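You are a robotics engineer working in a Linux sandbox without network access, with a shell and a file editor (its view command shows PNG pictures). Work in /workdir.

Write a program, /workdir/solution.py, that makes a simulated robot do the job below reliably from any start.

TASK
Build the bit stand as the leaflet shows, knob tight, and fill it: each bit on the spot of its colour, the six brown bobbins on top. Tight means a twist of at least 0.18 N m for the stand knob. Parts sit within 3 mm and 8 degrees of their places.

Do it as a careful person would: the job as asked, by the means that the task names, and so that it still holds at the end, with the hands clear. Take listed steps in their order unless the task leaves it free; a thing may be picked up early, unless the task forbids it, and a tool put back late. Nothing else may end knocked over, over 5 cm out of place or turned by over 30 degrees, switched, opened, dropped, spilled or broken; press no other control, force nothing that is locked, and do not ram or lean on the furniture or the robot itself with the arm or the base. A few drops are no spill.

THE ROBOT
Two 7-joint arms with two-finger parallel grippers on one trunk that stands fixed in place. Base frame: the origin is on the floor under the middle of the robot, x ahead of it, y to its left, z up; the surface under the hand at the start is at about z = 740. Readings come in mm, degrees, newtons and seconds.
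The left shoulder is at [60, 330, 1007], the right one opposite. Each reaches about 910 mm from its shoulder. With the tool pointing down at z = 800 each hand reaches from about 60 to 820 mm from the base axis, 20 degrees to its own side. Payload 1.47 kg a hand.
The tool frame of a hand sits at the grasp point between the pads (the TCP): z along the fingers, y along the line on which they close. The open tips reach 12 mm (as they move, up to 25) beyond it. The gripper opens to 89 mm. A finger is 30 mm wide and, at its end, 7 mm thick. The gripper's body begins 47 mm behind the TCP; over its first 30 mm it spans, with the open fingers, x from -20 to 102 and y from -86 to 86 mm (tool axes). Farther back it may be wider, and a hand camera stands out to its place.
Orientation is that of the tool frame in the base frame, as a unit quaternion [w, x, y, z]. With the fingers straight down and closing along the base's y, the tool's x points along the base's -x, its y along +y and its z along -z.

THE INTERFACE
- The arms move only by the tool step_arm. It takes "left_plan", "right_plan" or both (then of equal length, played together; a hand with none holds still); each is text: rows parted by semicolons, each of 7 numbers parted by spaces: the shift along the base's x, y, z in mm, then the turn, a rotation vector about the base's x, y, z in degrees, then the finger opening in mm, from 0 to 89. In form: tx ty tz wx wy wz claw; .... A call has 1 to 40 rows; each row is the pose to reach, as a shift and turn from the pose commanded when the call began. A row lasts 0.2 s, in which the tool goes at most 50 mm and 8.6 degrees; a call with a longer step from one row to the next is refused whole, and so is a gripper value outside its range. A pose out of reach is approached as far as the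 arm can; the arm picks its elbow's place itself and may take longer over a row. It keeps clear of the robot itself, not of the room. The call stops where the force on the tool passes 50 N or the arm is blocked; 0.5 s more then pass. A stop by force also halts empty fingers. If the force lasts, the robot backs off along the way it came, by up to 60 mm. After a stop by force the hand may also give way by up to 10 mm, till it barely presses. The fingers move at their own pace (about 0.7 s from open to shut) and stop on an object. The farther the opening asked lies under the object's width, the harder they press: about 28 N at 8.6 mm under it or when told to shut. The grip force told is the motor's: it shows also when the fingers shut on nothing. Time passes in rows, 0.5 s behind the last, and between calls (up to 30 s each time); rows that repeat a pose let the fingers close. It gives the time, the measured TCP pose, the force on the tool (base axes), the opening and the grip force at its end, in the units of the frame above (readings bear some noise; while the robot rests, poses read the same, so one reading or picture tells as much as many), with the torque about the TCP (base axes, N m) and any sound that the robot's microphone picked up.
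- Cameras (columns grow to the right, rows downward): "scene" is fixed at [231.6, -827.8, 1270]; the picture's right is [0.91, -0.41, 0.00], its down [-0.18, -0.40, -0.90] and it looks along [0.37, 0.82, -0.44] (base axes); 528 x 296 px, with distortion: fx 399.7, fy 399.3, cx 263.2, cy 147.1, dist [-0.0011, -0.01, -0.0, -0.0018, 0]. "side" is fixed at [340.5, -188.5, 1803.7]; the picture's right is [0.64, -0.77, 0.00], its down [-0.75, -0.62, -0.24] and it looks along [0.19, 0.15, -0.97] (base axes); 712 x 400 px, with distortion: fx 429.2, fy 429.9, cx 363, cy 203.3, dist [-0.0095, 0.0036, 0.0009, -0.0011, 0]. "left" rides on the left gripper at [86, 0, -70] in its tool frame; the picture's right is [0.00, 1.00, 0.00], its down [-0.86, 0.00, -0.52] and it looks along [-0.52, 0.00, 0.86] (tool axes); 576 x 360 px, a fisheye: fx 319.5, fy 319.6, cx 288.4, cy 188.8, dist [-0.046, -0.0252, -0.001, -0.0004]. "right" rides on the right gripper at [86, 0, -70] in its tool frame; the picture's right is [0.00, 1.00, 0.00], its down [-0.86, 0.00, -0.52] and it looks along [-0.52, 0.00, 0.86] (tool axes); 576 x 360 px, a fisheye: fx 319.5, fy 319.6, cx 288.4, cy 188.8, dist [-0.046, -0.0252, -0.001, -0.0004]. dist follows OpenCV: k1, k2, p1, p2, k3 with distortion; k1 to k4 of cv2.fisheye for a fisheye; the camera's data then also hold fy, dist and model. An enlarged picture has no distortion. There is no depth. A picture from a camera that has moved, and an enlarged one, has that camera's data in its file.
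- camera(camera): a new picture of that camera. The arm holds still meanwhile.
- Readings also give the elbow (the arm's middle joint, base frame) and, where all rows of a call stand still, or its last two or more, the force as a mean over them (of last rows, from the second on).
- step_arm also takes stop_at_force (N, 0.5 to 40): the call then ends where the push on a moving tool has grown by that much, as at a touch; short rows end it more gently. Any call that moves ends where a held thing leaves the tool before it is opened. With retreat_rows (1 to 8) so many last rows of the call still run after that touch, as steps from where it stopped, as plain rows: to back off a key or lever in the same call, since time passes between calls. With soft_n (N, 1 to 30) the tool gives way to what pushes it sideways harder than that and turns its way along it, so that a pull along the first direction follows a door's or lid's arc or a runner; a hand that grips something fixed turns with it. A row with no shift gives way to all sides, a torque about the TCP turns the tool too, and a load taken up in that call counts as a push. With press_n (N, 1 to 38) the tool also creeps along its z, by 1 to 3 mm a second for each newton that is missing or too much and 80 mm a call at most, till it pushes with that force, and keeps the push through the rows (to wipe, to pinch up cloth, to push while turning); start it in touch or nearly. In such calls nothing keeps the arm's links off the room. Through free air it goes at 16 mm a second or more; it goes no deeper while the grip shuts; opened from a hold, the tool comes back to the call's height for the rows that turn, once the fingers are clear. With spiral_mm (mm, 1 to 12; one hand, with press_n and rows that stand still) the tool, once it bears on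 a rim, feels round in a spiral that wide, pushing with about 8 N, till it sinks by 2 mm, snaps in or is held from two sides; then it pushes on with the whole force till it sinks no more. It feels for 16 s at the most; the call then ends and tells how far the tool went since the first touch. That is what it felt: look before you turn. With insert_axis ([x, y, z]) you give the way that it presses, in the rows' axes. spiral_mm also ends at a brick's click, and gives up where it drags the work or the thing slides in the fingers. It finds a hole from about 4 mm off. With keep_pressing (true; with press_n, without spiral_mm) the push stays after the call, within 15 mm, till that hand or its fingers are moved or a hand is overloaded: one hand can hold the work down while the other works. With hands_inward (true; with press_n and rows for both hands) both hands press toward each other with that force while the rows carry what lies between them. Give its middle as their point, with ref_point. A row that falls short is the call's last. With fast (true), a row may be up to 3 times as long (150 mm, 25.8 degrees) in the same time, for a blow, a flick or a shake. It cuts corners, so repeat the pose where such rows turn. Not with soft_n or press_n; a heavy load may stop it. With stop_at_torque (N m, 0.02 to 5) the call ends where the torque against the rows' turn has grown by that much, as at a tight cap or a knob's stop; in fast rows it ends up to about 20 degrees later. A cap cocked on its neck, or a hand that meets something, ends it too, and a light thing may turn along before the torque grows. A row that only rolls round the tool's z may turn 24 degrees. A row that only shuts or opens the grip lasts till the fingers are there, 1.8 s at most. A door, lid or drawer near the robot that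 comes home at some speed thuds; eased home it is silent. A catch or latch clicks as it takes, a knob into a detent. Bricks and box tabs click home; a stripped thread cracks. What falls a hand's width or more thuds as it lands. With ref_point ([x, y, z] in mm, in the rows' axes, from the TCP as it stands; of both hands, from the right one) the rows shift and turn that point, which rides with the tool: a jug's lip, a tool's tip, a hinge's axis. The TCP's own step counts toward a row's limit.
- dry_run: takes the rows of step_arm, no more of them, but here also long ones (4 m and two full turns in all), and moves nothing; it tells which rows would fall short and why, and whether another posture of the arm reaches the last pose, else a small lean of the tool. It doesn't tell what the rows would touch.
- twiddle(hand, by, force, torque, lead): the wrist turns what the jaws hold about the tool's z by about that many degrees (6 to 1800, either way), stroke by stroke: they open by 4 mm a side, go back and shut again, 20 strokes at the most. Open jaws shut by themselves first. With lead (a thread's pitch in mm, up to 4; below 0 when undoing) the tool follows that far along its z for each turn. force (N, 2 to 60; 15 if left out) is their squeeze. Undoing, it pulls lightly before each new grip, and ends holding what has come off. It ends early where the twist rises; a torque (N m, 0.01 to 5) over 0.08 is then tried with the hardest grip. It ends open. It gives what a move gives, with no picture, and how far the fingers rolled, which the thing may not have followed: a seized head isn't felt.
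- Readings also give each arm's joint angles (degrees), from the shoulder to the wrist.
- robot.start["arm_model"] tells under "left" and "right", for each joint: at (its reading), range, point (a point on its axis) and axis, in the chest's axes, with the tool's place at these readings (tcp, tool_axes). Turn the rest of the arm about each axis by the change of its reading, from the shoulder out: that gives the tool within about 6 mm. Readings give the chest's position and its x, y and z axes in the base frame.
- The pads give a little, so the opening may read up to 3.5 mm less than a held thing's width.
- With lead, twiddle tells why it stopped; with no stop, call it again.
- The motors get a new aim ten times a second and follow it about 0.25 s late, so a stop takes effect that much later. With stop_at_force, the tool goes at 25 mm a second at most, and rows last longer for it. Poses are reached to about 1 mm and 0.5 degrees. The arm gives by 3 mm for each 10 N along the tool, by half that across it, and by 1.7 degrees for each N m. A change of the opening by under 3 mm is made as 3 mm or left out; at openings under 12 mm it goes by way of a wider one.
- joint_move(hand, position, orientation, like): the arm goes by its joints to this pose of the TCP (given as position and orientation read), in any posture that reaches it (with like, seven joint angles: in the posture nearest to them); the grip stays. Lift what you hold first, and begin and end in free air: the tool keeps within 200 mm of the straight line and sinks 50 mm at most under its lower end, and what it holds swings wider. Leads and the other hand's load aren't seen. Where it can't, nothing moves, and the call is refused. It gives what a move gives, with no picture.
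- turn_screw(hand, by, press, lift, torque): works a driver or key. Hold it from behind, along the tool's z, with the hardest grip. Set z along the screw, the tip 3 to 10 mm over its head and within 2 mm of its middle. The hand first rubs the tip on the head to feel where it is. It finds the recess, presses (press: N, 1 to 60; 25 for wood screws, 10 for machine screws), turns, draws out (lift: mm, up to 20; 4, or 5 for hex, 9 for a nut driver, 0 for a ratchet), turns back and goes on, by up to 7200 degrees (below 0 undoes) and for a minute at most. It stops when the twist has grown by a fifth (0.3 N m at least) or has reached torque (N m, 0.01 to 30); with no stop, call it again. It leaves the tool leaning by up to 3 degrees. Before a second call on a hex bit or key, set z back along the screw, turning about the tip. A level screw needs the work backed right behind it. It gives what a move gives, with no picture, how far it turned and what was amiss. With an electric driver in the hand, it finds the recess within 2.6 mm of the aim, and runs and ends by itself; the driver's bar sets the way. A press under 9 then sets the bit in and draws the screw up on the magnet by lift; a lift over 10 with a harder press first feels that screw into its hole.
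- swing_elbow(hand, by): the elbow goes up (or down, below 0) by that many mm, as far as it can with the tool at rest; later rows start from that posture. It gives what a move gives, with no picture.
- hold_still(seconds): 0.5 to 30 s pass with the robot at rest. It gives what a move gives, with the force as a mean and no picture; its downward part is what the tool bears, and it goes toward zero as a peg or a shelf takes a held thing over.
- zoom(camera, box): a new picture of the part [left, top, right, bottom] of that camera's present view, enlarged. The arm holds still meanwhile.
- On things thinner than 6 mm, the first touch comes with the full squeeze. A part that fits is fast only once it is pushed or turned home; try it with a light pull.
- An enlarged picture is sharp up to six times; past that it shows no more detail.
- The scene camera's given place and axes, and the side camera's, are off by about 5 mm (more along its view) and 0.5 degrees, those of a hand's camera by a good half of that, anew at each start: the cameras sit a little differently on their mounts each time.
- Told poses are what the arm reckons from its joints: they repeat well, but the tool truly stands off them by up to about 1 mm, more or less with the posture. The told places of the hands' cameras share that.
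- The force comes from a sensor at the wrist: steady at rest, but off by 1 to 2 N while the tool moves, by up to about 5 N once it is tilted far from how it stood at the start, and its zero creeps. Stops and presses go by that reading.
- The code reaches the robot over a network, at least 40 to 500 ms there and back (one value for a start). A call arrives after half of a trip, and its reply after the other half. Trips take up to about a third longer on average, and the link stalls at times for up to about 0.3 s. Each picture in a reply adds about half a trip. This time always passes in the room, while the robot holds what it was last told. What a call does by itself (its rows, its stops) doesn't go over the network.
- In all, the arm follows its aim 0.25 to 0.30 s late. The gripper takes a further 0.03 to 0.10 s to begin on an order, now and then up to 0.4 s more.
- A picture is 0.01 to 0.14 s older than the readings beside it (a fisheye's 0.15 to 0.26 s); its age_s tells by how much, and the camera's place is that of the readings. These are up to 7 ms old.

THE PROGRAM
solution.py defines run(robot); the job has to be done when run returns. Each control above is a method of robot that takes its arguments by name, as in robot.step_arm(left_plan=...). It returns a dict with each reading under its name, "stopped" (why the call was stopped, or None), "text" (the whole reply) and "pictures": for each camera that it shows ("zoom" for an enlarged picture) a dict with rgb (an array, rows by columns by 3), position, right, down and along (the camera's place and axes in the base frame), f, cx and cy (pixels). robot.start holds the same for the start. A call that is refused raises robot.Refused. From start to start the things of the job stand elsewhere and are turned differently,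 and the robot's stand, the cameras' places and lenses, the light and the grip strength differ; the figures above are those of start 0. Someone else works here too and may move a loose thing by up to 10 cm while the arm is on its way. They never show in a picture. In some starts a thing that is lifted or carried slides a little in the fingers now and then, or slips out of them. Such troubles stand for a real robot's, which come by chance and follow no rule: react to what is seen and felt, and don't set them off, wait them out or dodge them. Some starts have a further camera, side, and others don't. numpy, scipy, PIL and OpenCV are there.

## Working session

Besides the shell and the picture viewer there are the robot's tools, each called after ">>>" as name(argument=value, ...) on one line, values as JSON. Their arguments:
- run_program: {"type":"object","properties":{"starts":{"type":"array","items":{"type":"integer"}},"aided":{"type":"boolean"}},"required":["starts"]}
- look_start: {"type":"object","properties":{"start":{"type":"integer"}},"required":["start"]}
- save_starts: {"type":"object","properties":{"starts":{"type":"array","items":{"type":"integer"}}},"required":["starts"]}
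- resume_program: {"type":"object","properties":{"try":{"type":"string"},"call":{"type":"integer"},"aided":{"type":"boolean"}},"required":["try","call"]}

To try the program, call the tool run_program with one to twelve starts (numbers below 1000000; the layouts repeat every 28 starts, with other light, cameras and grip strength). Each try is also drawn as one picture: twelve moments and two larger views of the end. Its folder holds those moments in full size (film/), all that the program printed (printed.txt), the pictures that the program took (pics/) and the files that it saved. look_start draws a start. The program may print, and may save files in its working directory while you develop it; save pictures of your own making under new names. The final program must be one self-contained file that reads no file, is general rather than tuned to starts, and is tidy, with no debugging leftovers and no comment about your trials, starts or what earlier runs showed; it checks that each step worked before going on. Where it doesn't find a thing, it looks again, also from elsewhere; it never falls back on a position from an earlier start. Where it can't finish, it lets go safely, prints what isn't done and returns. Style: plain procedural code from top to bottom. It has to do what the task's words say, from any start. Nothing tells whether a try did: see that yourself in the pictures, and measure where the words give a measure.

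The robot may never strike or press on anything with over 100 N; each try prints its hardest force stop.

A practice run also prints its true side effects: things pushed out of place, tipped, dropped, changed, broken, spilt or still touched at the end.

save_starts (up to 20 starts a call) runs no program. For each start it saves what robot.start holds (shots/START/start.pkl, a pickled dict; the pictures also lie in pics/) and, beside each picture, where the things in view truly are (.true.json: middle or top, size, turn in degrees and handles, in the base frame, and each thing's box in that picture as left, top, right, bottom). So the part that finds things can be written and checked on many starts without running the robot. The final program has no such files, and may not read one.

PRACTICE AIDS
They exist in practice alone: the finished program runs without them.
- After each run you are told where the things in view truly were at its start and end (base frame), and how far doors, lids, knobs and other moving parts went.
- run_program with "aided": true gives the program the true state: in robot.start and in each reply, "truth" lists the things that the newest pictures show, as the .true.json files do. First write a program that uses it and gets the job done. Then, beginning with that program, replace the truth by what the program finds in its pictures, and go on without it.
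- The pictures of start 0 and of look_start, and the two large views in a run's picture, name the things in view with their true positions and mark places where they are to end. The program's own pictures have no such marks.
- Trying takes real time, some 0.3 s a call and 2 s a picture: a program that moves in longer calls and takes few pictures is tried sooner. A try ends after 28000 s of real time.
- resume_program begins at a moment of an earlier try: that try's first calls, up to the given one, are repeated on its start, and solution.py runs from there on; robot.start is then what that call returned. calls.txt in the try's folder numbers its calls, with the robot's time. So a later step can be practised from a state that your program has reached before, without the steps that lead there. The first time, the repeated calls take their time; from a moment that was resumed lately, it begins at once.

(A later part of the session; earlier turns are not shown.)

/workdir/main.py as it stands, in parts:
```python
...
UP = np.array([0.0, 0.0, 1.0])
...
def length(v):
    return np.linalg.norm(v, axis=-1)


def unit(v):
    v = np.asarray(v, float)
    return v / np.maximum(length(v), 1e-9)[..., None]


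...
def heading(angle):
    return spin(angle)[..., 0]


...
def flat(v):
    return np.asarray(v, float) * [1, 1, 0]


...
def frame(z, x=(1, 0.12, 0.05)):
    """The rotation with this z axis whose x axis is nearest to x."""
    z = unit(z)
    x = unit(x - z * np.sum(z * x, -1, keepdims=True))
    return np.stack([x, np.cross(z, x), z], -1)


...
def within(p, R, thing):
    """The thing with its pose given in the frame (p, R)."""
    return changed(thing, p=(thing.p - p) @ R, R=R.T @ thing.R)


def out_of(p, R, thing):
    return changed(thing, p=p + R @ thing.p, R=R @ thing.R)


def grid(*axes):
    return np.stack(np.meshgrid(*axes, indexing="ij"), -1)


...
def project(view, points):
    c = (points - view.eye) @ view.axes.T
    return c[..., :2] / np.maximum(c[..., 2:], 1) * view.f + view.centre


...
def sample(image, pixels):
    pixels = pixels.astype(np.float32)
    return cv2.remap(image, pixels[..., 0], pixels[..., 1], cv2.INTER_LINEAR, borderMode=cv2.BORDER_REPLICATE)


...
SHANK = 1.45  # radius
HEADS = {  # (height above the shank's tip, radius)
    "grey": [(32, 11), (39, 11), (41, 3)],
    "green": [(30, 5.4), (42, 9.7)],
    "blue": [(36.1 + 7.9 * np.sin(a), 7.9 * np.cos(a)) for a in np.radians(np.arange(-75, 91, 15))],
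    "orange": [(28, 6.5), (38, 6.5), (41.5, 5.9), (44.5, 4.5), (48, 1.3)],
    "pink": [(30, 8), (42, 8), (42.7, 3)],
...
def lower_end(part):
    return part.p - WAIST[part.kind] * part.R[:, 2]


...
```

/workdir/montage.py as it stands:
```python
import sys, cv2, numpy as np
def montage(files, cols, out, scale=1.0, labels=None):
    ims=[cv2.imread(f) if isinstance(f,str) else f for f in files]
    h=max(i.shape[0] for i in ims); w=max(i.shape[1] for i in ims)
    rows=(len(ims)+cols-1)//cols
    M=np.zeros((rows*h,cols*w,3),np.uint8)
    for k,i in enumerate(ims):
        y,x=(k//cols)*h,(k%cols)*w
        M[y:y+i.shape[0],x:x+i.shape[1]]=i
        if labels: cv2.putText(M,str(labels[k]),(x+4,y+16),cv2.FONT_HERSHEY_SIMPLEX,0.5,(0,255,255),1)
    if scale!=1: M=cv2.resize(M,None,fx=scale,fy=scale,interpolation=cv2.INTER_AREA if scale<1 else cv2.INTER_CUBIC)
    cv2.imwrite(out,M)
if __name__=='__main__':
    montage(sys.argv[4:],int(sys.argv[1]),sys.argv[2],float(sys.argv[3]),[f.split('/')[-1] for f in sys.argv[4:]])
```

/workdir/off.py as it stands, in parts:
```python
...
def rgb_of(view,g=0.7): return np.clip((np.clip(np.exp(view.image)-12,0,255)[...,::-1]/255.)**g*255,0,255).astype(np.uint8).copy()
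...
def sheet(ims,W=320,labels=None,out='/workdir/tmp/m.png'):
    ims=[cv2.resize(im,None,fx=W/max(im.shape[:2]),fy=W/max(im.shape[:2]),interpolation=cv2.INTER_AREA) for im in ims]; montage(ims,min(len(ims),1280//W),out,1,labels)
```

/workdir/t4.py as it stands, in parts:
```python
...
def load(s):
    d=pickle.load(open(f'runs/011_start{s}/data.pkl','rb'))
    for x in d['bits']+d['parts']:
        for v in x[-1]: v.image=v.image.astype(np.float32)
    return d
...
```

View /workdir/tmp/m.png

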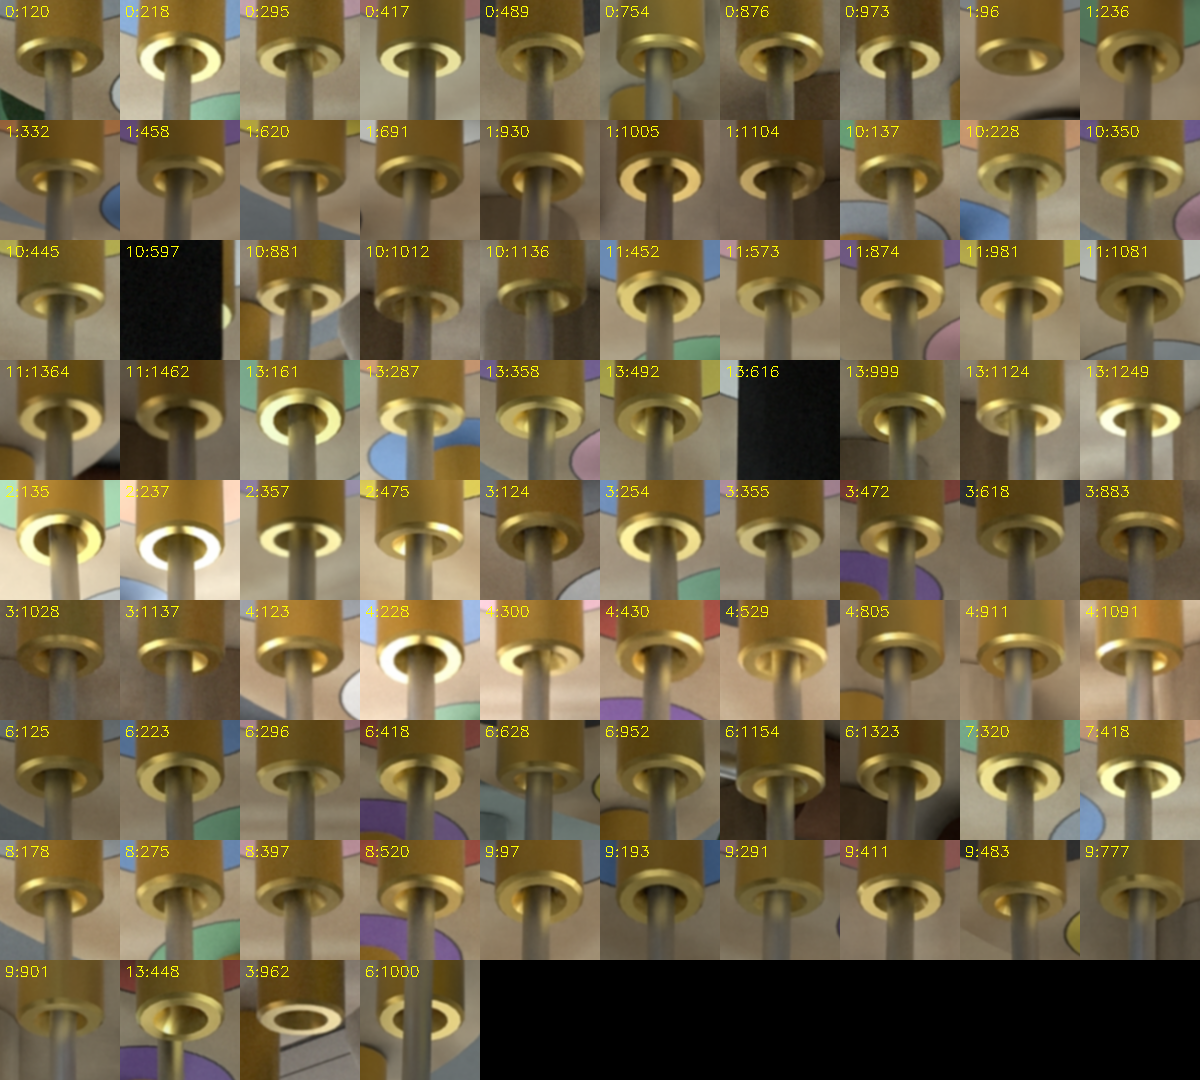

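```bash
cd /workdir; cat > t37.py <<'E'
from off import *
D=pickle.load(open('tmp/mouths.pkl','rb'))
def crossed(view,mouth,points):
    "how unlike the colour on the socket's middle line is to that on both sides"
    onward=unit(flat(mouth-view.eye)); side=np.cross(UP,onward); out=[]
    for r,z in points:
        xs=np.array([-2.5,-2.2,-.7,-.35,0,.35,.7,2.2,2.5])
        P=mouth+np.outer(xs,side)+np.outer(np.sign(r)*np.sqrt(r*r-xs**2),onward)+z*UP
        c=sample(view.image,project(view,P[None]))[0]; out.append((c[:2].mean(0),c[2:7].mean(0),c[7:].mean(0)))
    return np.array(out)
def stats(v,mo):
    a=crossed(v,mo,[(3.75,0)]).mean(0); w=crossed(v,mo,[(-4.9,z) for z in(-3,-4.5,-6)]).mean(0)
    unlike=np.sqrt(max((a[1]-a[0])@(a[1]-a[2]),0)); ch=lambda c:c[2]-c[1]
    return unlike,ch(a[1])-max(ch(a[0]),ch(a[2])),ch(w[1])-max(ch(w[0]),ch(w[2])),ch(w[1])
S=np.array([[stats(v,mo)+(sc,) for v,mo,sc in res] for e,res in D])
for k,name in((0,'empty'),(1,'seated')):
    ok=S[:,k,4]>.45; print(name,ok.sum())
    for j in range(5): print('  ',np.percentile(S[ok,k,j],[0,2,10,50,90,98,100]))
for (e,res),s in zip(D,S):
    if (e['tag'],e['n']) in (('21_13',448),('21_3',962),('21_6',1000),('21_1',96)) or s[1,0]<.25 or s[1,2]>.1 or s[1,4]<.5: print(e['tag'],e['n'],s[1])
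print('empty high'); 
for (e,res),s in zip(D,S):
    if s[0,0]>.2: print(e['tag'],e['n'],s[0])
E
python t37.py
```

```text
empty 156
   [0.   0.   0.   0.   0.16 0.34 1.18]
   [-0.51 -0.19 -0.09 -0.01  0.02  0.06  0.07]
   [-0.2  -0.15 -0.08 -0.03  0.03  0.06  0.08]
   [-1.05 -1.03 -1.01 -0.94 -0.78 -0.75 -0.72]
   [0.6  0.64 0.66 0.72 0.8  0.84 0.86]
seated 157
   [0.   0.   0.28 0.72 1.79 2.12 2.19]
   [-0.31 -0.18  0.01  0.23  0.37  0.47  0.66]
   [-0.28 -0.17 -0.08 -0.03  0.05  0.06  0.65]
   [-1.09 -1.04 -1.02 -0.94 -0.79 -0.74 -0.07]
   [0.46 0.55 0.57 0.63 0.71 0.75 0.76]
21_0 548 [ 0.   -0.03 -0.04 -0.07  0.46]
21_1 96 [ 0.01  0.01 -0.05 -0.94  0.73]
21_1 620 [ 0.16  0.23 -0.08 -0.97  0.58]
21_10 597 [ 0.   -0.03  0.03 -0.01  0.34]
21_10 1012 [ 0.24  0.39  0.06 -0.76  0.57]
21_13 448 [ 0.51 -0.08 -0.05 -0.94  0.64]
21_13 616 [ 0.   -0.01 -0.02 -0.06  0.38]
21_2 475 [ 0.   -0.06 -0.02 -0.91  0.56]
21_3 962 [ 0.    0.01  0.04 -0.92  0.76]
21_4 264 [ 0.    0.23 -0.05 -0.92  0.55]
21_4 568 [ 0.16 -0.02 -0.04 -0.09  0.33]
21_6 125 [ 0.22  0.2  -0.02 -0.97  0.67]
21_6 261 [ 0.    0.23 -0.04 -0.92  0.54]
21_6 688 [ 0.02  0.01  0.02 -0.04  0.3 ]
21_6 1000 [ 1.48  0.24  0.65 -0.26  0.57]
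21_8 240 [ 0.19  0.2  -0.04 -1.03  0.62]
empty high
21_0 813 [ 0.34 -0.07  0.04 -0.74  0.69]
21_10 410 [ 0.21  0.01 -0.05 -0.95  0.65]
21_2 171 [ 0.32 -0.26 -0.06 -1.    0.76]
21_2 475 [ 0.86 -0.51 -0.02 -0.91  0.63]
21_4 911 [ 0.23 -0.01  0.04 -0.78  0.69]
21_6 478 [ 0.63 -0.11 -0.04 -0.94  0.67]
21_6 1000 [ 1.18  0.07 -0.05 -0.98  0.76]
21_9 447 [ 0.3  -0.09 -0.03 -0.99  0.7 ]
```

```bash
cd /workdir; cat > t37.py <<'E'
from off import *
D=pickle.load(open('tmp/mouths.pkl','rb'))
def stats(v,mouth):
    onward=unit(flat(mouth-v.eye)); side=np.cross(UP,onward); slope=-(mouth-v.eye)[2]/length(flat(mouth-v.eye))
    hs=np.arange(1.5*slope,4.9*slope+.5,.1)
    def line(x,h): return sample(v.image,project(v,mouth+np.asarray(x)[:,None,None]*side+np.asarray(h)[None,:,None]*UP))
    def edge(xs): return length((line(xs,hs+.25)-line(xs,hs-.25)).mean(0)).max()
    mid=edge([-.5,-.25,0,.25,.5]); out=min(edge([2.1,2.3,2.5]),edge([-2.1,-2.3,-2.5]))
    w=line([-2.8,0,2.8],np.arange(-8,-3.4,.5)-0*slope); w=(w[...,2]-w[...,1]).mean(1)
    return mid,out,mid/out,w[1]-max(w[0],w[2]),max(w[0],w[2])
S=np.array([[stats(v,mo)+(sc,) for v,mo,sc in res] for e,res in D])
for k,name in((0,'empty'),(1,'seated')):
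    ok=S[:,k,4]<-.5; print(name,ok.sum())
    for j in range(6): print('  ',np.percentile(S[ok,k,j],[0,2,10,50,90,98,100]))
for (e,res),s in zip(D,S):
    if (e['tag'],e['n']) in (('21_13',448),('21_3',962),('21_6',1000),('21_1',96)) or s[1,2]>.45 or s[1,3]>.1 or s[1,4]>-.5: print(e['tag'],e['n'],s[1])
print('empty low'); 
for (e,res),s in zip(D,S):
    if s[0,2]<.6: print(e['tag'],e['n'],s[0])
E
python t37.py
```

```text
empty 156
   [0.27 0.31 0.56 1.01 1.76 2.05 2.09]
   [0.13 0.19 0.27 0.61 1.26 1.56 1.71]
   [0.41 0.74 0.92 1.37 3.66 6.18 7.3 ]
   [-0.19 -0.16 -0.09 -0.02  0.06  0.09  0.13]
   [-1.03 -0.98 -0.95 -0.89 -0.79 -0.73 -0.7 ]
   [0.6  0.64 0.66 0.72 0.8  0.84 0.86]
seated 156
   [0.02 0.09 0.11 0.17 0.23 0.53 2.15]
   [0.18 0.24 0.35 0.63 1.35 1.63 1.72]
   [0.02 0.08 0.12 0.27 0.53 0.92 1.25]
   [-0.23 -0.19 -0.09 -0.01  0.06  0.1   0.66]
   [-1.02 -0.99 -0.96 -0.89 -0.78 -0.72 -0.69]
   [0.54 0.55 0.57 0.63 0.71 0.75 0.76]
21_0 183 [ 0.23  0.27  0.86 -0.03 -0.91  0.68]
21_0 355 [ 0.21  0.41  0.52 -0.03 -0.95  0.66]
21_0 489 [ 0.22  0.39  0.55  0.02 -0.94  0.57]
21_0 548 [ 0.22  0.16  1.36 -0.   -0.06  0.46]
21_0 973 [ 0.13  1.59  0.08  0.12 -0.84  0.66]
21_1 96 [ 0.72  0.67  1.08 -0.04 -0.88  0.73]
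21_1 1042 [ 0.19  0.36  0.54 -0.12 -0.86  0.61]
21_10 228 [ 0.22  0.44  0.51 -0.03 -0.89  0.54]
21_10 350 [ 0.23  0.43  0.52 -0.04 -0.91  0.66]
21_10 597 [ 0.13  0.14  0.89  0.01 -0.03  0.34]
21_11 573 [ 0.19  0.24  0.77  0.05 -0.98  0.65]
21_11 981 [ 0.2   0.35  0.57 -0.02 -0.9   0.61]
21_11 1403 [ 0.13  0.53  0.25  0.1  -0.86  0.62]
21_13 448 [ 0.55  0.75  0.73 -0.02 -0.88  0.64]
21_13 616 [ 0.08  0.12  0.69 -0.03 -0.01  0.38]
21_3 195 [ 0.17  0.34  0.51 -0.01 -0.87  0.67]
21_3 355 [ 0.27  0.6   0.45  0.07 -0.96  0.68]
21_3 962 [ 2.15  1.72  1.25  0.06 -0.98  0.76]
21_3 1199 [ 0.19  1.23  0.16  0.11 -0.87  0.65]
21_4 159 [ 0.17  0.22  0.75 -0.04 -0.93  0.63]
21_4 264 [ 0.2   0.39  0.52 -0.02 -0.88  0.55]
21_4 300 [ 0.14  0.29  0.47  0.05 -0.93  0.63]
21_4 430 [ 0.22  0.42  0.51 -0.07 -0.82  0.55]
21_4 529 [ 0.11  0.24  0.46 -0.02 -0.9   0.55]
21_4 568 [ 0.11  0.2   0.56 -0.04 -0.04  0.33]
21_4 981 [ 0.91  0.98  0.93  0.09 -0.84  0.66]
21_6 187 [ 0.16  0.27  0.62 -0.01 -0.91  0.68]
21_6 261 [ 0.23  0.36  0.65 -0.03 -0.89  0.54]
21_6 296 [ 0.2   0.18  1.1   0.01 -0.92  0.62]
21_6 478 [ 0.16  0.34  0.47 -0.02 -0.9   0.56]
21_6 688 [ 0.08  0.1   0.83 -0.01 -0.05  0.3 ]
21_6 1000 [ 0.02  1.4   0.02  0.66 -0.93  0.57]
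21_7 320 [ 0.26  0.36  0.71 -0.02 -0.92  0.69]
21_7 355 [ 0.28  0.44  0.62 -0.13 -0.85  0.7 ]
21_8 240 [ 0.21  0.41  0.5  -0.01 -0.91  0.62]
21_8 397 [ 0.21  0.4   0.53  0.08 -0.98  0.66]
21_9 291 [ 0.11  0.27  0.41  0.1  -0.88  0.57]
21_9 901 [ 0.12  0.24  0.49  0.06 -0.77  0.61]
empty low
21_6 1000 [ 0.62  1.51  0.41 -0.01 -0.93  0.76]
21_9 131 [ 0.36  0.66  0.54  0.02 -0.91  0.71]
```

```bash
cd /workdir; cat > t38.py <<'E'
from off import *
V=pickle.load(open('tmp/pushviews.pkl','rb'))
def tip_marks(view,part,mode):
    axis,tip=part.R[:,2],lower_end(part); axes=frame(tip-view.eye,-axis)[:,:2].T
    ends=np.arange(-3,3.01,.1)
    def clarity(spots,normals):
        points=tip+(spots+ends[:,None,None]*[1,0])@axes
        jump=length(sample(view.image,project(view,points+.3*normals@axes))-sample(view.image,project(view,points-.3*normals@axes)))
        return jump/(jump+.1)
    def walls(a,b): return np.array([clarity(grid(np.linspace(a,b,9),[s*SHANK]).reshape(-1,2),np.array([0,s])).mean(1) for s in(-1,1)])
    normals=heading(np.arange(-60,61,20))[:,:2]
    cap=clarity(normals*1.4-[1.15,0],normals)
    b=walls(-2.6,-1); a=walls(.6,2.2)
    if mode==0: m=cap.mean(1)+b.mean(0)-a.mean(0)
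    if mode==1: m=cap.mean(1)+b.min(0)-a.min(0)
    if mode==2: m=np.sqrt(cap.mean(1)*b.mean(0))*2-a.mean(0)
    if mode==3: m=np.exp(np.log(cap+.03).mean(1))+np.sqrt(b.prod(0))-np.sqrt(a.prod(0))
    if mode==4: m=np.exp(np.log(cap+.03).mean(1))+np.sqrt(b.prod(0))-.6*np.sqrt(a.prod(0))
    return ends,m-.015*ends**2
for e,r in V:
    for k in r: r[k][0].image=r[k][0].image.astype(np.float32)
    v=r['first'][0]; r['first']=(v,out_of(v.tcp,v.tool,within(r['second'][0].tcp,r['second'][0].tool,r['second'][1])))
for mode in range(5):
    A=[]
    for e,r in V:
        (s,m1),(s,m2)=[tip_marks(*r[k],mode) for k in('first','second')]
        A.append((s[m1.argmax()],m1.max(),s[m2.argmax()],m2.max(),s[(m1+m2).argmax()],(m1+m2).max()/2))
    A=np.array(A); ref=A[:,4]
    print(mode,'agree',np.mean(abs(A[:,0]-A[:,2])<.45).round(2),'bad1',np.sum(abs(A[:,0]-ref)>.6),'bad2',np.sum(abs(A[:,2]-ref)>.6),'ref',np.percentile(ref,[0,2,10,50,90,98,100]),'q',np.percentile(A[:,3],[2,10,50]))
    if mode in(3,4):
        for (e,r),a in zip(V,A):
            if abs(a[0]-a[2])>.6: print('   ',e['tag'],e['n'],e['second']['kind'],a)
kinds=np.array([e['second']['kind'] for e,r in V])
for k in HEADS: print(k,np.sum(kinds==k),np.percentile(ref[kinds==k],[10,50,90]))
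E
python t38.py
```

```text
0 agree 0.84 bad1 16 bad2 10 ref [-2.5  -1.3  -0.4   0.    0.3   1.73  3.  ] q [0.57 0.97 1.41]
1 agree 0.79 bad1 16 bad2 13 ref [-2.4  -1.23 -0.44  0.    0.3   1.73  3.  ] q [0.59 0.95 1.45]
2 agree 0.83 bad1 16 bad2 10 ref [-2.5  -1.3  -0.4   0.    0.3   1.73  3.  ] q [0.57 0.97 1.41]
3 agree 0.81 bad1 15 bad2 11 ref [-2.5  -1.23 -0.4   0.    0.3   1.73  3.  ] q [0.58 1.   1.46]
    21_0 120 grey [1.6  0.56 0.1  1.59 0.   1.01]
    21_0 548 white [ 0.    1.26  1.1   0.7  -0.1   0.93]
    21_1 691 white [ 0.3   1.33 -0.7   1.13 -0.1   1.17]
    21_10 228 orange [ 1.1   0.82 -0.1   1.5   0.    1.12]
    21_10 597 white [ 2.5   1.18 -0.3   0.6   2.6   0.84]
    21_10 822 brown [2.8  1.21 0.2  0.92 0.2  0.74]
    21_11 1403 brown [-0.3   1.13  2.8   0.57 -0.3   0.81]
    21_13 616 white [-0.2   1.31  1.6   0.55 -0.2   0.9 ]
    21_13 936 brown [-0.1   0.86  0.9   1.42  0.1   1.06]
    21_13 1060 brown [-0.1   1.43  2.3   0.55  0.1   0.99]
    21_2 457 yellow [ 2.2   1.25 -0.9   1.66 -0.9   1.32]
    21_2 475 yellow [3.   0.95 0.1  1.64 0.1  1.29]
    21_3 962 brown [3.   0.75 1.   1.09 3.   0.83]
    21_3 1137 brown [ 0.6   1.14 -0.1   0.68  0.2   0.87]
    21_4 123 grey [3.   0.67 0.   1.39 0.   0.91]
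    21_4 159 green [1.7  1.33 0.1  1.64 0.3  1.42]
    21_4 264 orange [1.6  0.69 0.   1.66 0.1  1.1 ]
    21_4 568 white [-0.1   1.43 -2.5   0.58 -0.1   0.97]
    21_4 872 brown [1.7  1.16 0.   1.52 0.1  1.16]
    21_4 981 brown [-2.2   1.04 -2.9   1.27 -2.5   1.12]
    21_4 1128 brown [-0.1   0.96  1.5   0.88 -0.2   0.89]
    21_6 1154 brown [-1.    0.84  0.3   1.22  0.1   0.94]
    21_6 1228 brown [0.6  1.4  0.   1.15 0.2  1.24]
    21_6 1448 brown [0.9  1.25 0.1  1.34 0.1  1.16]
    21_7 355 blue [ 1.1   1.16 -0.2   1.49 -0.2   1.29]
    21_8 336 orange [ 0.5   0.95 -0.1   1.53  0.1   1.22]
    21_9 291 pink [1.8  1.36 0.1  1.57 0.2  1.33]
    21_9 840 brown [-2.3   0.5   0.1   0.79  0.    0.57]
4 agree 0.82 bad1 16 bad2 10 ref [-2.5  -1.23 -0.4   0.    0.24  1.63  3.  ] q [0.8  1.16 1.55]
    21_0 120 grey [1.6  0.79 0.   1.67 0.   1.15]
    21_0 257 orange [0.8  1.43 0.2  1.5  0.2  1.45]
    21_0 548 white [-0.1   1.34  1.1   0.92 -0.1   1.08]
    21_1 691 white [ 0.3   1.45 -0.7   1.21 -0.1   1.3 ]
    21_10 228 orange [0.9  1.1  0.   1.6  0.1  1.32]
    21_10 597 white [ 1.1   1.28 -0.4   0.81 -0.3   1.03]
    21_10 822 brown [2.8  1.31 0.2  1.02 0.2  0.94]
    21_11 1403 brown [-0.4   1.24  2.8   0.84 -0.3   0.97]
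    21_13 616 white [-0.2   1.36  1.6   0.69 -0.2   1.02]
    21_13 936 brown [-0.1   0.97  0.9   1.55  0.    1.21]
    21_13 1060 brown [0.   1.5  2.3  0.78 0.1  1.12]
    21_2 457 yellow [ 2.2   1.33 -0.9   1.7  -0.9   1.47]
    21_3 962 brown [3.   0.87 1.   1.3  3.   1.01]
    21_3 1137 brown [ 0.6   1.26 -0.2   0.86  0.2   1.02]
    21_4 123 grey [1.7  0.84 0.   1.48 0.   1.07]
    21_4 159 green [1.7  1.39 0.1  1.68 0.3  1.49]
    21_4 264 orange [1.6  0.98 0.   1.7  0.1  1.24]
    21_4 568 white [-0.1   1.49 -2.5   0.74 -0.1   1.09]
    21_4 872 brown [1.7  1.23 0.   1.55 0.   1.29]
    21_4 1128 brown [-0.1   1.05  1.5   1.11 -0.2   1.06]
    21_6 1154 brown [-1.    1.    0.2   1.47  0.1   1.15]
    21_6 1448 brown [0.8  1.39 0.1  1.41 0.1  1.32]
    21_7 355 blue [ 1.1   1.3  -0.2   1.59 -0.2   1.44]
    21_9 291 pink [1.8  1.43 0.1  1.64 0.2  1.47]
    21_9 840 brown [-2.3   0.65  0.1   0.98  0.    0.78]
grey 12 [-0.1  0.   0.1]
green 12 [0.  0.2 0.3]
blue 12 [-0.19  0.    0.19]
orange 12 [0.   0.1  0.19]
pink 13 [0.  0.1 0.2]
purple 12 [-0.19  0.1   0.29]
red 17 [-1.2  -0.8  -0.06]
yellow 14 [-0.84 -0.3   0.07]
black 16 [-0.1   0.1   1.45]
white 9 [-0.32 -0.1   0.1 ]
brown 58 [-0.23  0.    0.33]
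```

```bash
cd /workdir; cat >> t38.py <<'E'
ims=[];lab=[]
for (e,r),a in zip(V,A):
    if abs(a[0]-a[2])>.8:
        for k,d in (('first',a[0]),('second',a[2])):
            v,part=r[k]; c=project(v,lower_end(part)); h=v.f*7/length(part.p-v.eye); kk=80/h
            im=cv2.warpAffine(rgb_of(v,.6),np.array([[kk,0,80-kk*c[0]],[0,kk,80-kk*c[1]]]),(160,160),flags=cv2.INTER_CUBIC)
            for s in (-1,1): cv2.line(im,(80+s*22,80),(80+s*40,80),(0,255,0),1); cv2.line(im,(80+s*22,int(80-d*80/7)),(80+s*40,int(80-d*80/7)),(0,0,255),1)
            ims.append(im); lab.append(f"{e['tag'][3:]}:{e['n']} {k[0]}")
sheet(ims,160,lab)
E
python t38.py >/dev/null
```

```text
(no output)
```

View /workdir/tmp/m.png

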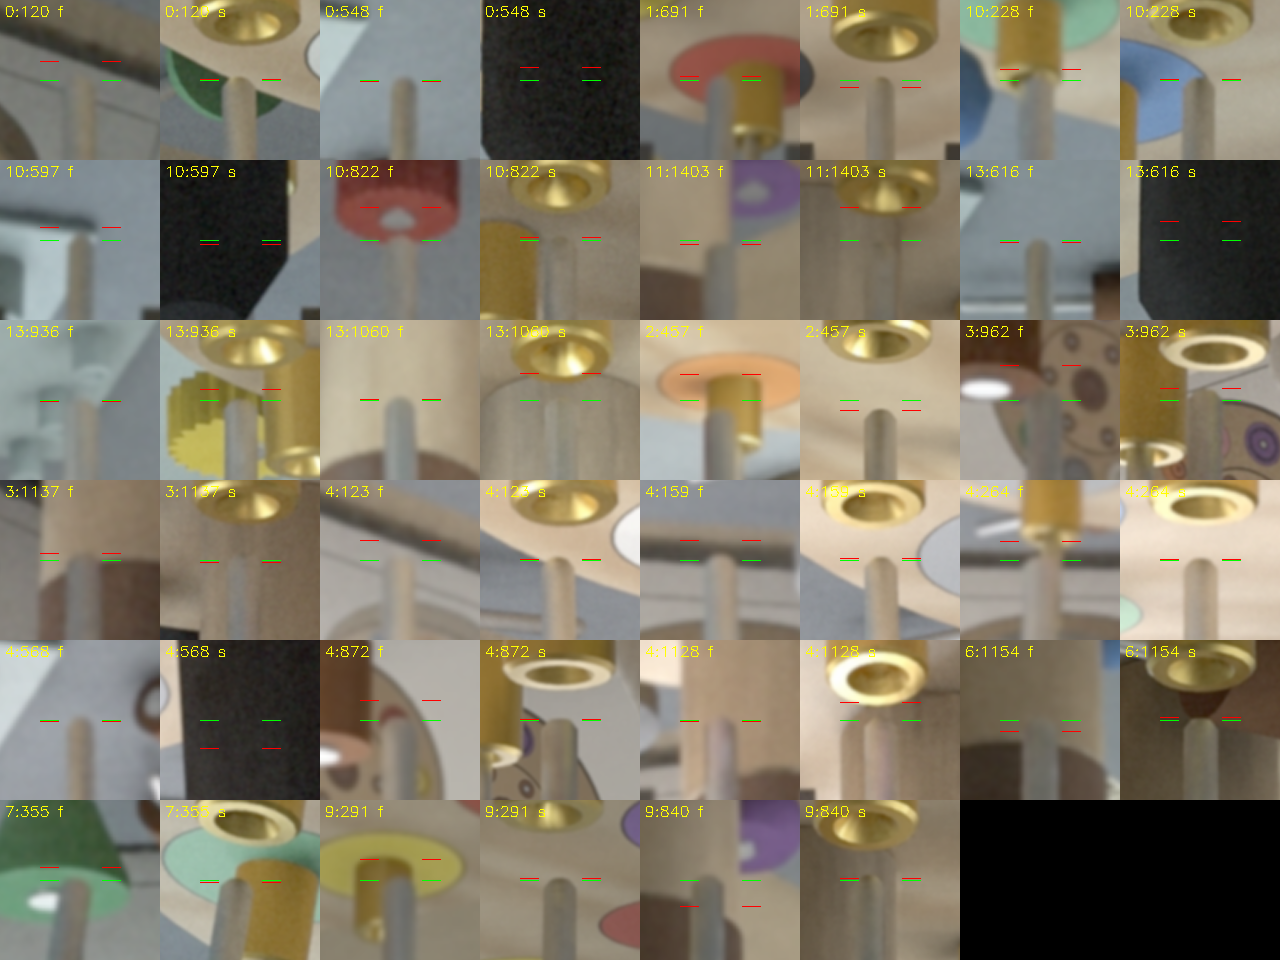

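```bash
cd /workdir; cat > t38.py <<'E'
from off import *
V=pickle.load(open('tmp/pushviews.pkl','rb'))
def overshoot(views,grip,mode):
    ends=np.arange(-3,3.01,.1); tip=lower_end(grip)
    def clarity(spots,normals):
        marks=[]
        for view in views:
            part=out_of(view.tcp,view.tool,grip); axes=frame(lower_end(part)-view.eye,-part.R[:,2])[:,:2].T
            points=lower_end(part)+(spots+ends[:,None,None]*[1,0])@axes
            jump=length(np.subtract(*(sample(view.image,project(view,points+k*normals@axes)) for k in(.3,-.3))))
            marks.append(jump/(jump+.1))
        return np.sqrt(np.prod(marks,0)) if mode%2 else np.min(marks,0)
    def walls(a,b): return np.sqrt(np.prod([clarity(grid(np.linspace(a,b,9),[s*SHANK]).reshape(-1,2),np.array([0,s])).mean(1) for s in(-1,1)],0))
    normals=heading(np.arange(-60,61,20))[:,:2]
    cap=np.exp(np.log(clarity(normals*1.4-[1.15,0],normals)+.03).mean(1))
    m=cap+walls(-2.6,-1)-(.6 if mode<2 else 1)*walls(.6,2.2)-.015*ends**2
    return ends[m.argmax()],m.max(),m.max()-m[abs(ends)<.25].max()
for e,r in V:
    for k in r: r[k][0].image=r[k][0].image.astype(np.float32)
A=np.array([[overshoot([r['first'][0],r['second'][0]],within(r['second'][0].tcp,r['second'][0].tool,r['second'][1]),mode) for mode in range(4)] for e,r in V])
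for (e,r),a in zip(V,A):
    if np.abs(a[:,0]).max()>.45: print(e['tag'],e['n'],e['second']['kind'],'IN' if e['sunk'][2]>5 else 'ms',a[:,0],a[:,1],a[:,2])
E
python t38.py
```

```text
21_1 96 grey IN [-1.4 -1.4 -1.4 -1.4] [1.4  1.51 1.37 1.46] [0.78 0.78 0.79 0.78]
21_1 550 red ms [-0.5 -0.5 -0.3 -0.5] [1.39 1.51 1.33 1.45] [0.06 0.07 0.05 0.07]
21_10 410 red IN [-0.8 -0.8 -0.8 -0.8] [1.41 1.42 1.32 1.29] [0.36 0.26 0.4  0.3 ]
21_10 597 white IN [ 2.6 -0.3  2.6  2.6] [0.85 1.01 0.78 0.87] [0.04 0.01 0.14 0.09]
21_11 970 yellow ms [-0.8 -0.9 -0.9 -0.9] [1.6  1.58 1.54 1.49] [0.58 0.52 0.57 0.52]
21_13 417 red ms [-1.3 -1.3 -1.3 -1.3] [1.45 1.45 1.38 1.35] [0.74 0.66 0.77 0.69]
21_13 427 red ms [-1.2 -1.2 -1.2 -1.2] [1.43 1.45 1.37 1.36] [0.67 0.63 0.69 0.67]
21_13 437 red ms [-1.1 -1.2 -1.1 -1.2] [1.42 1.42 1.32 1.28] [0.6  0.52 0.59 0.53]
21_13 448 red IN [-1.1 -1.2 -1.1 -1.1] [1.4  1.42 1.32 1.31] [0.71 0.6  0.74 0.62]
21_13 482 yellow ms [-0.7 -0.7 -0.7 -0.7] [1.5  1.56 1.44 1.48] [0.35 0.3  0.36 0.31]
21_2 300 pink ms [2. 2. 2. 2.] [1.65 1.64 1.64 1.61] [0.78 0.73 1.04 0.99]
21_2 457 yellow ms [-0.8 -0.9 -0.8 -0.9] [1.57 1.55 1.53 1.45] [0.64 0.52 0.64 0.52]
21_3 452 red ms [-0.8 -1.  -0.8 -1. ] [1.35 1.39 1.26 1.24] [0.5  0.47 0.54 0.49]
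21_3 461 red ms [-0.9 -1.  -1.  -1. ] [1.38 1.46 1.31 1.36] [0.56 0.54 0.57 0.55]
21_3 472 red IN [-0.8 -1.  -0.8 -1. ] [1.39 1.47 1.33 1.38] [0.5  0.48 0.51 0.5 ]
21_3 950 brown ms [0.6 0.6 0.6 0.6] [0.96 1.1  0.86 0.95] [0.09 0.1  0.12 0.13]
21_3 962 brown IN [3. 3. 3. 3.] [0.82 0.99 0.7  0.82] [0.29 0.33 0.31 0.38]
21_4 492 yellow IN [-0.7 -0.7 -0.7 -0.7] [1.58 1.62 1.54 1.56] [0.33 0.25 0.34 0.25]
21_4 970 brown ms [-1.3 -1.3 -1.3 -1.3] [1.39 1.4  1.23 1.2 ] [0.39 0.28 0.4  0.28]
21_4 981 brown IN [-2.4 -2.5 -2.4 -2.5] [1.24 1.28 1.15 1.12] [0.74 0.63 0.76 0.65]
21_6 478 yellow IN [-0.6 -0.6 -0.6 -0.6] [1.66 1.62 1.61 1.54] [0.08 0.08 0.08 0.08]
21_6 516 black ms [1.5 1.4 1.5 1.4] [1.44 1.43 1.36 1.31] [0.7  0.54 0.78 0.61]
21_6 525 black ms [1.2 1.2 1.2 1.2] [1.49 1.49 1.45 1.42] [0.52 0.42 0.57 0.47]
21_6 534 black ms [1.3 1.3 1.3 1.3] [1.53 1.55 1.46 1.47] [0.76 0.66 0.83 0.74]
21_6 543 black ms [1.3 1.5 1.3 1.5] [1.37 1.47 1.33 1.4 ] [0.59 0.55 0.71 0.67]
21_6 552 black ms [1.8 1.6 1.8 1.6] [1.34 1.44 1.3  1.37] [0.66 0.63 0.82 0.78]
21_6 561 black ms [1.6 1.4 1.6 1.4] [1.55 1.56 1.52 1.51] [0.72 0.65 0.86 0.78]
21_6 989 brown ms [1.7 1.7 1.7 1.7] [1.43 1.41 1.38 1.31] [0.89 0.76 1.04 0.88]
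21_6 1000 brown IN [1.8 1.8 1.8 1.8] [1.3  1.32 1.18 1.16] [0.79 0.7  0.89 0.79]
21_6 1154 brown IN [-1.2  0.1 -1.1  0.1] [0.93 1.11 0.78 0.91] [0.07 0.   0.07 0.  ]
21_8 520 red IN [-1. -1. -1. -1.] [1.41 1.48 1.35 1.39] [0.44 0.44 0.46 0.47]
```

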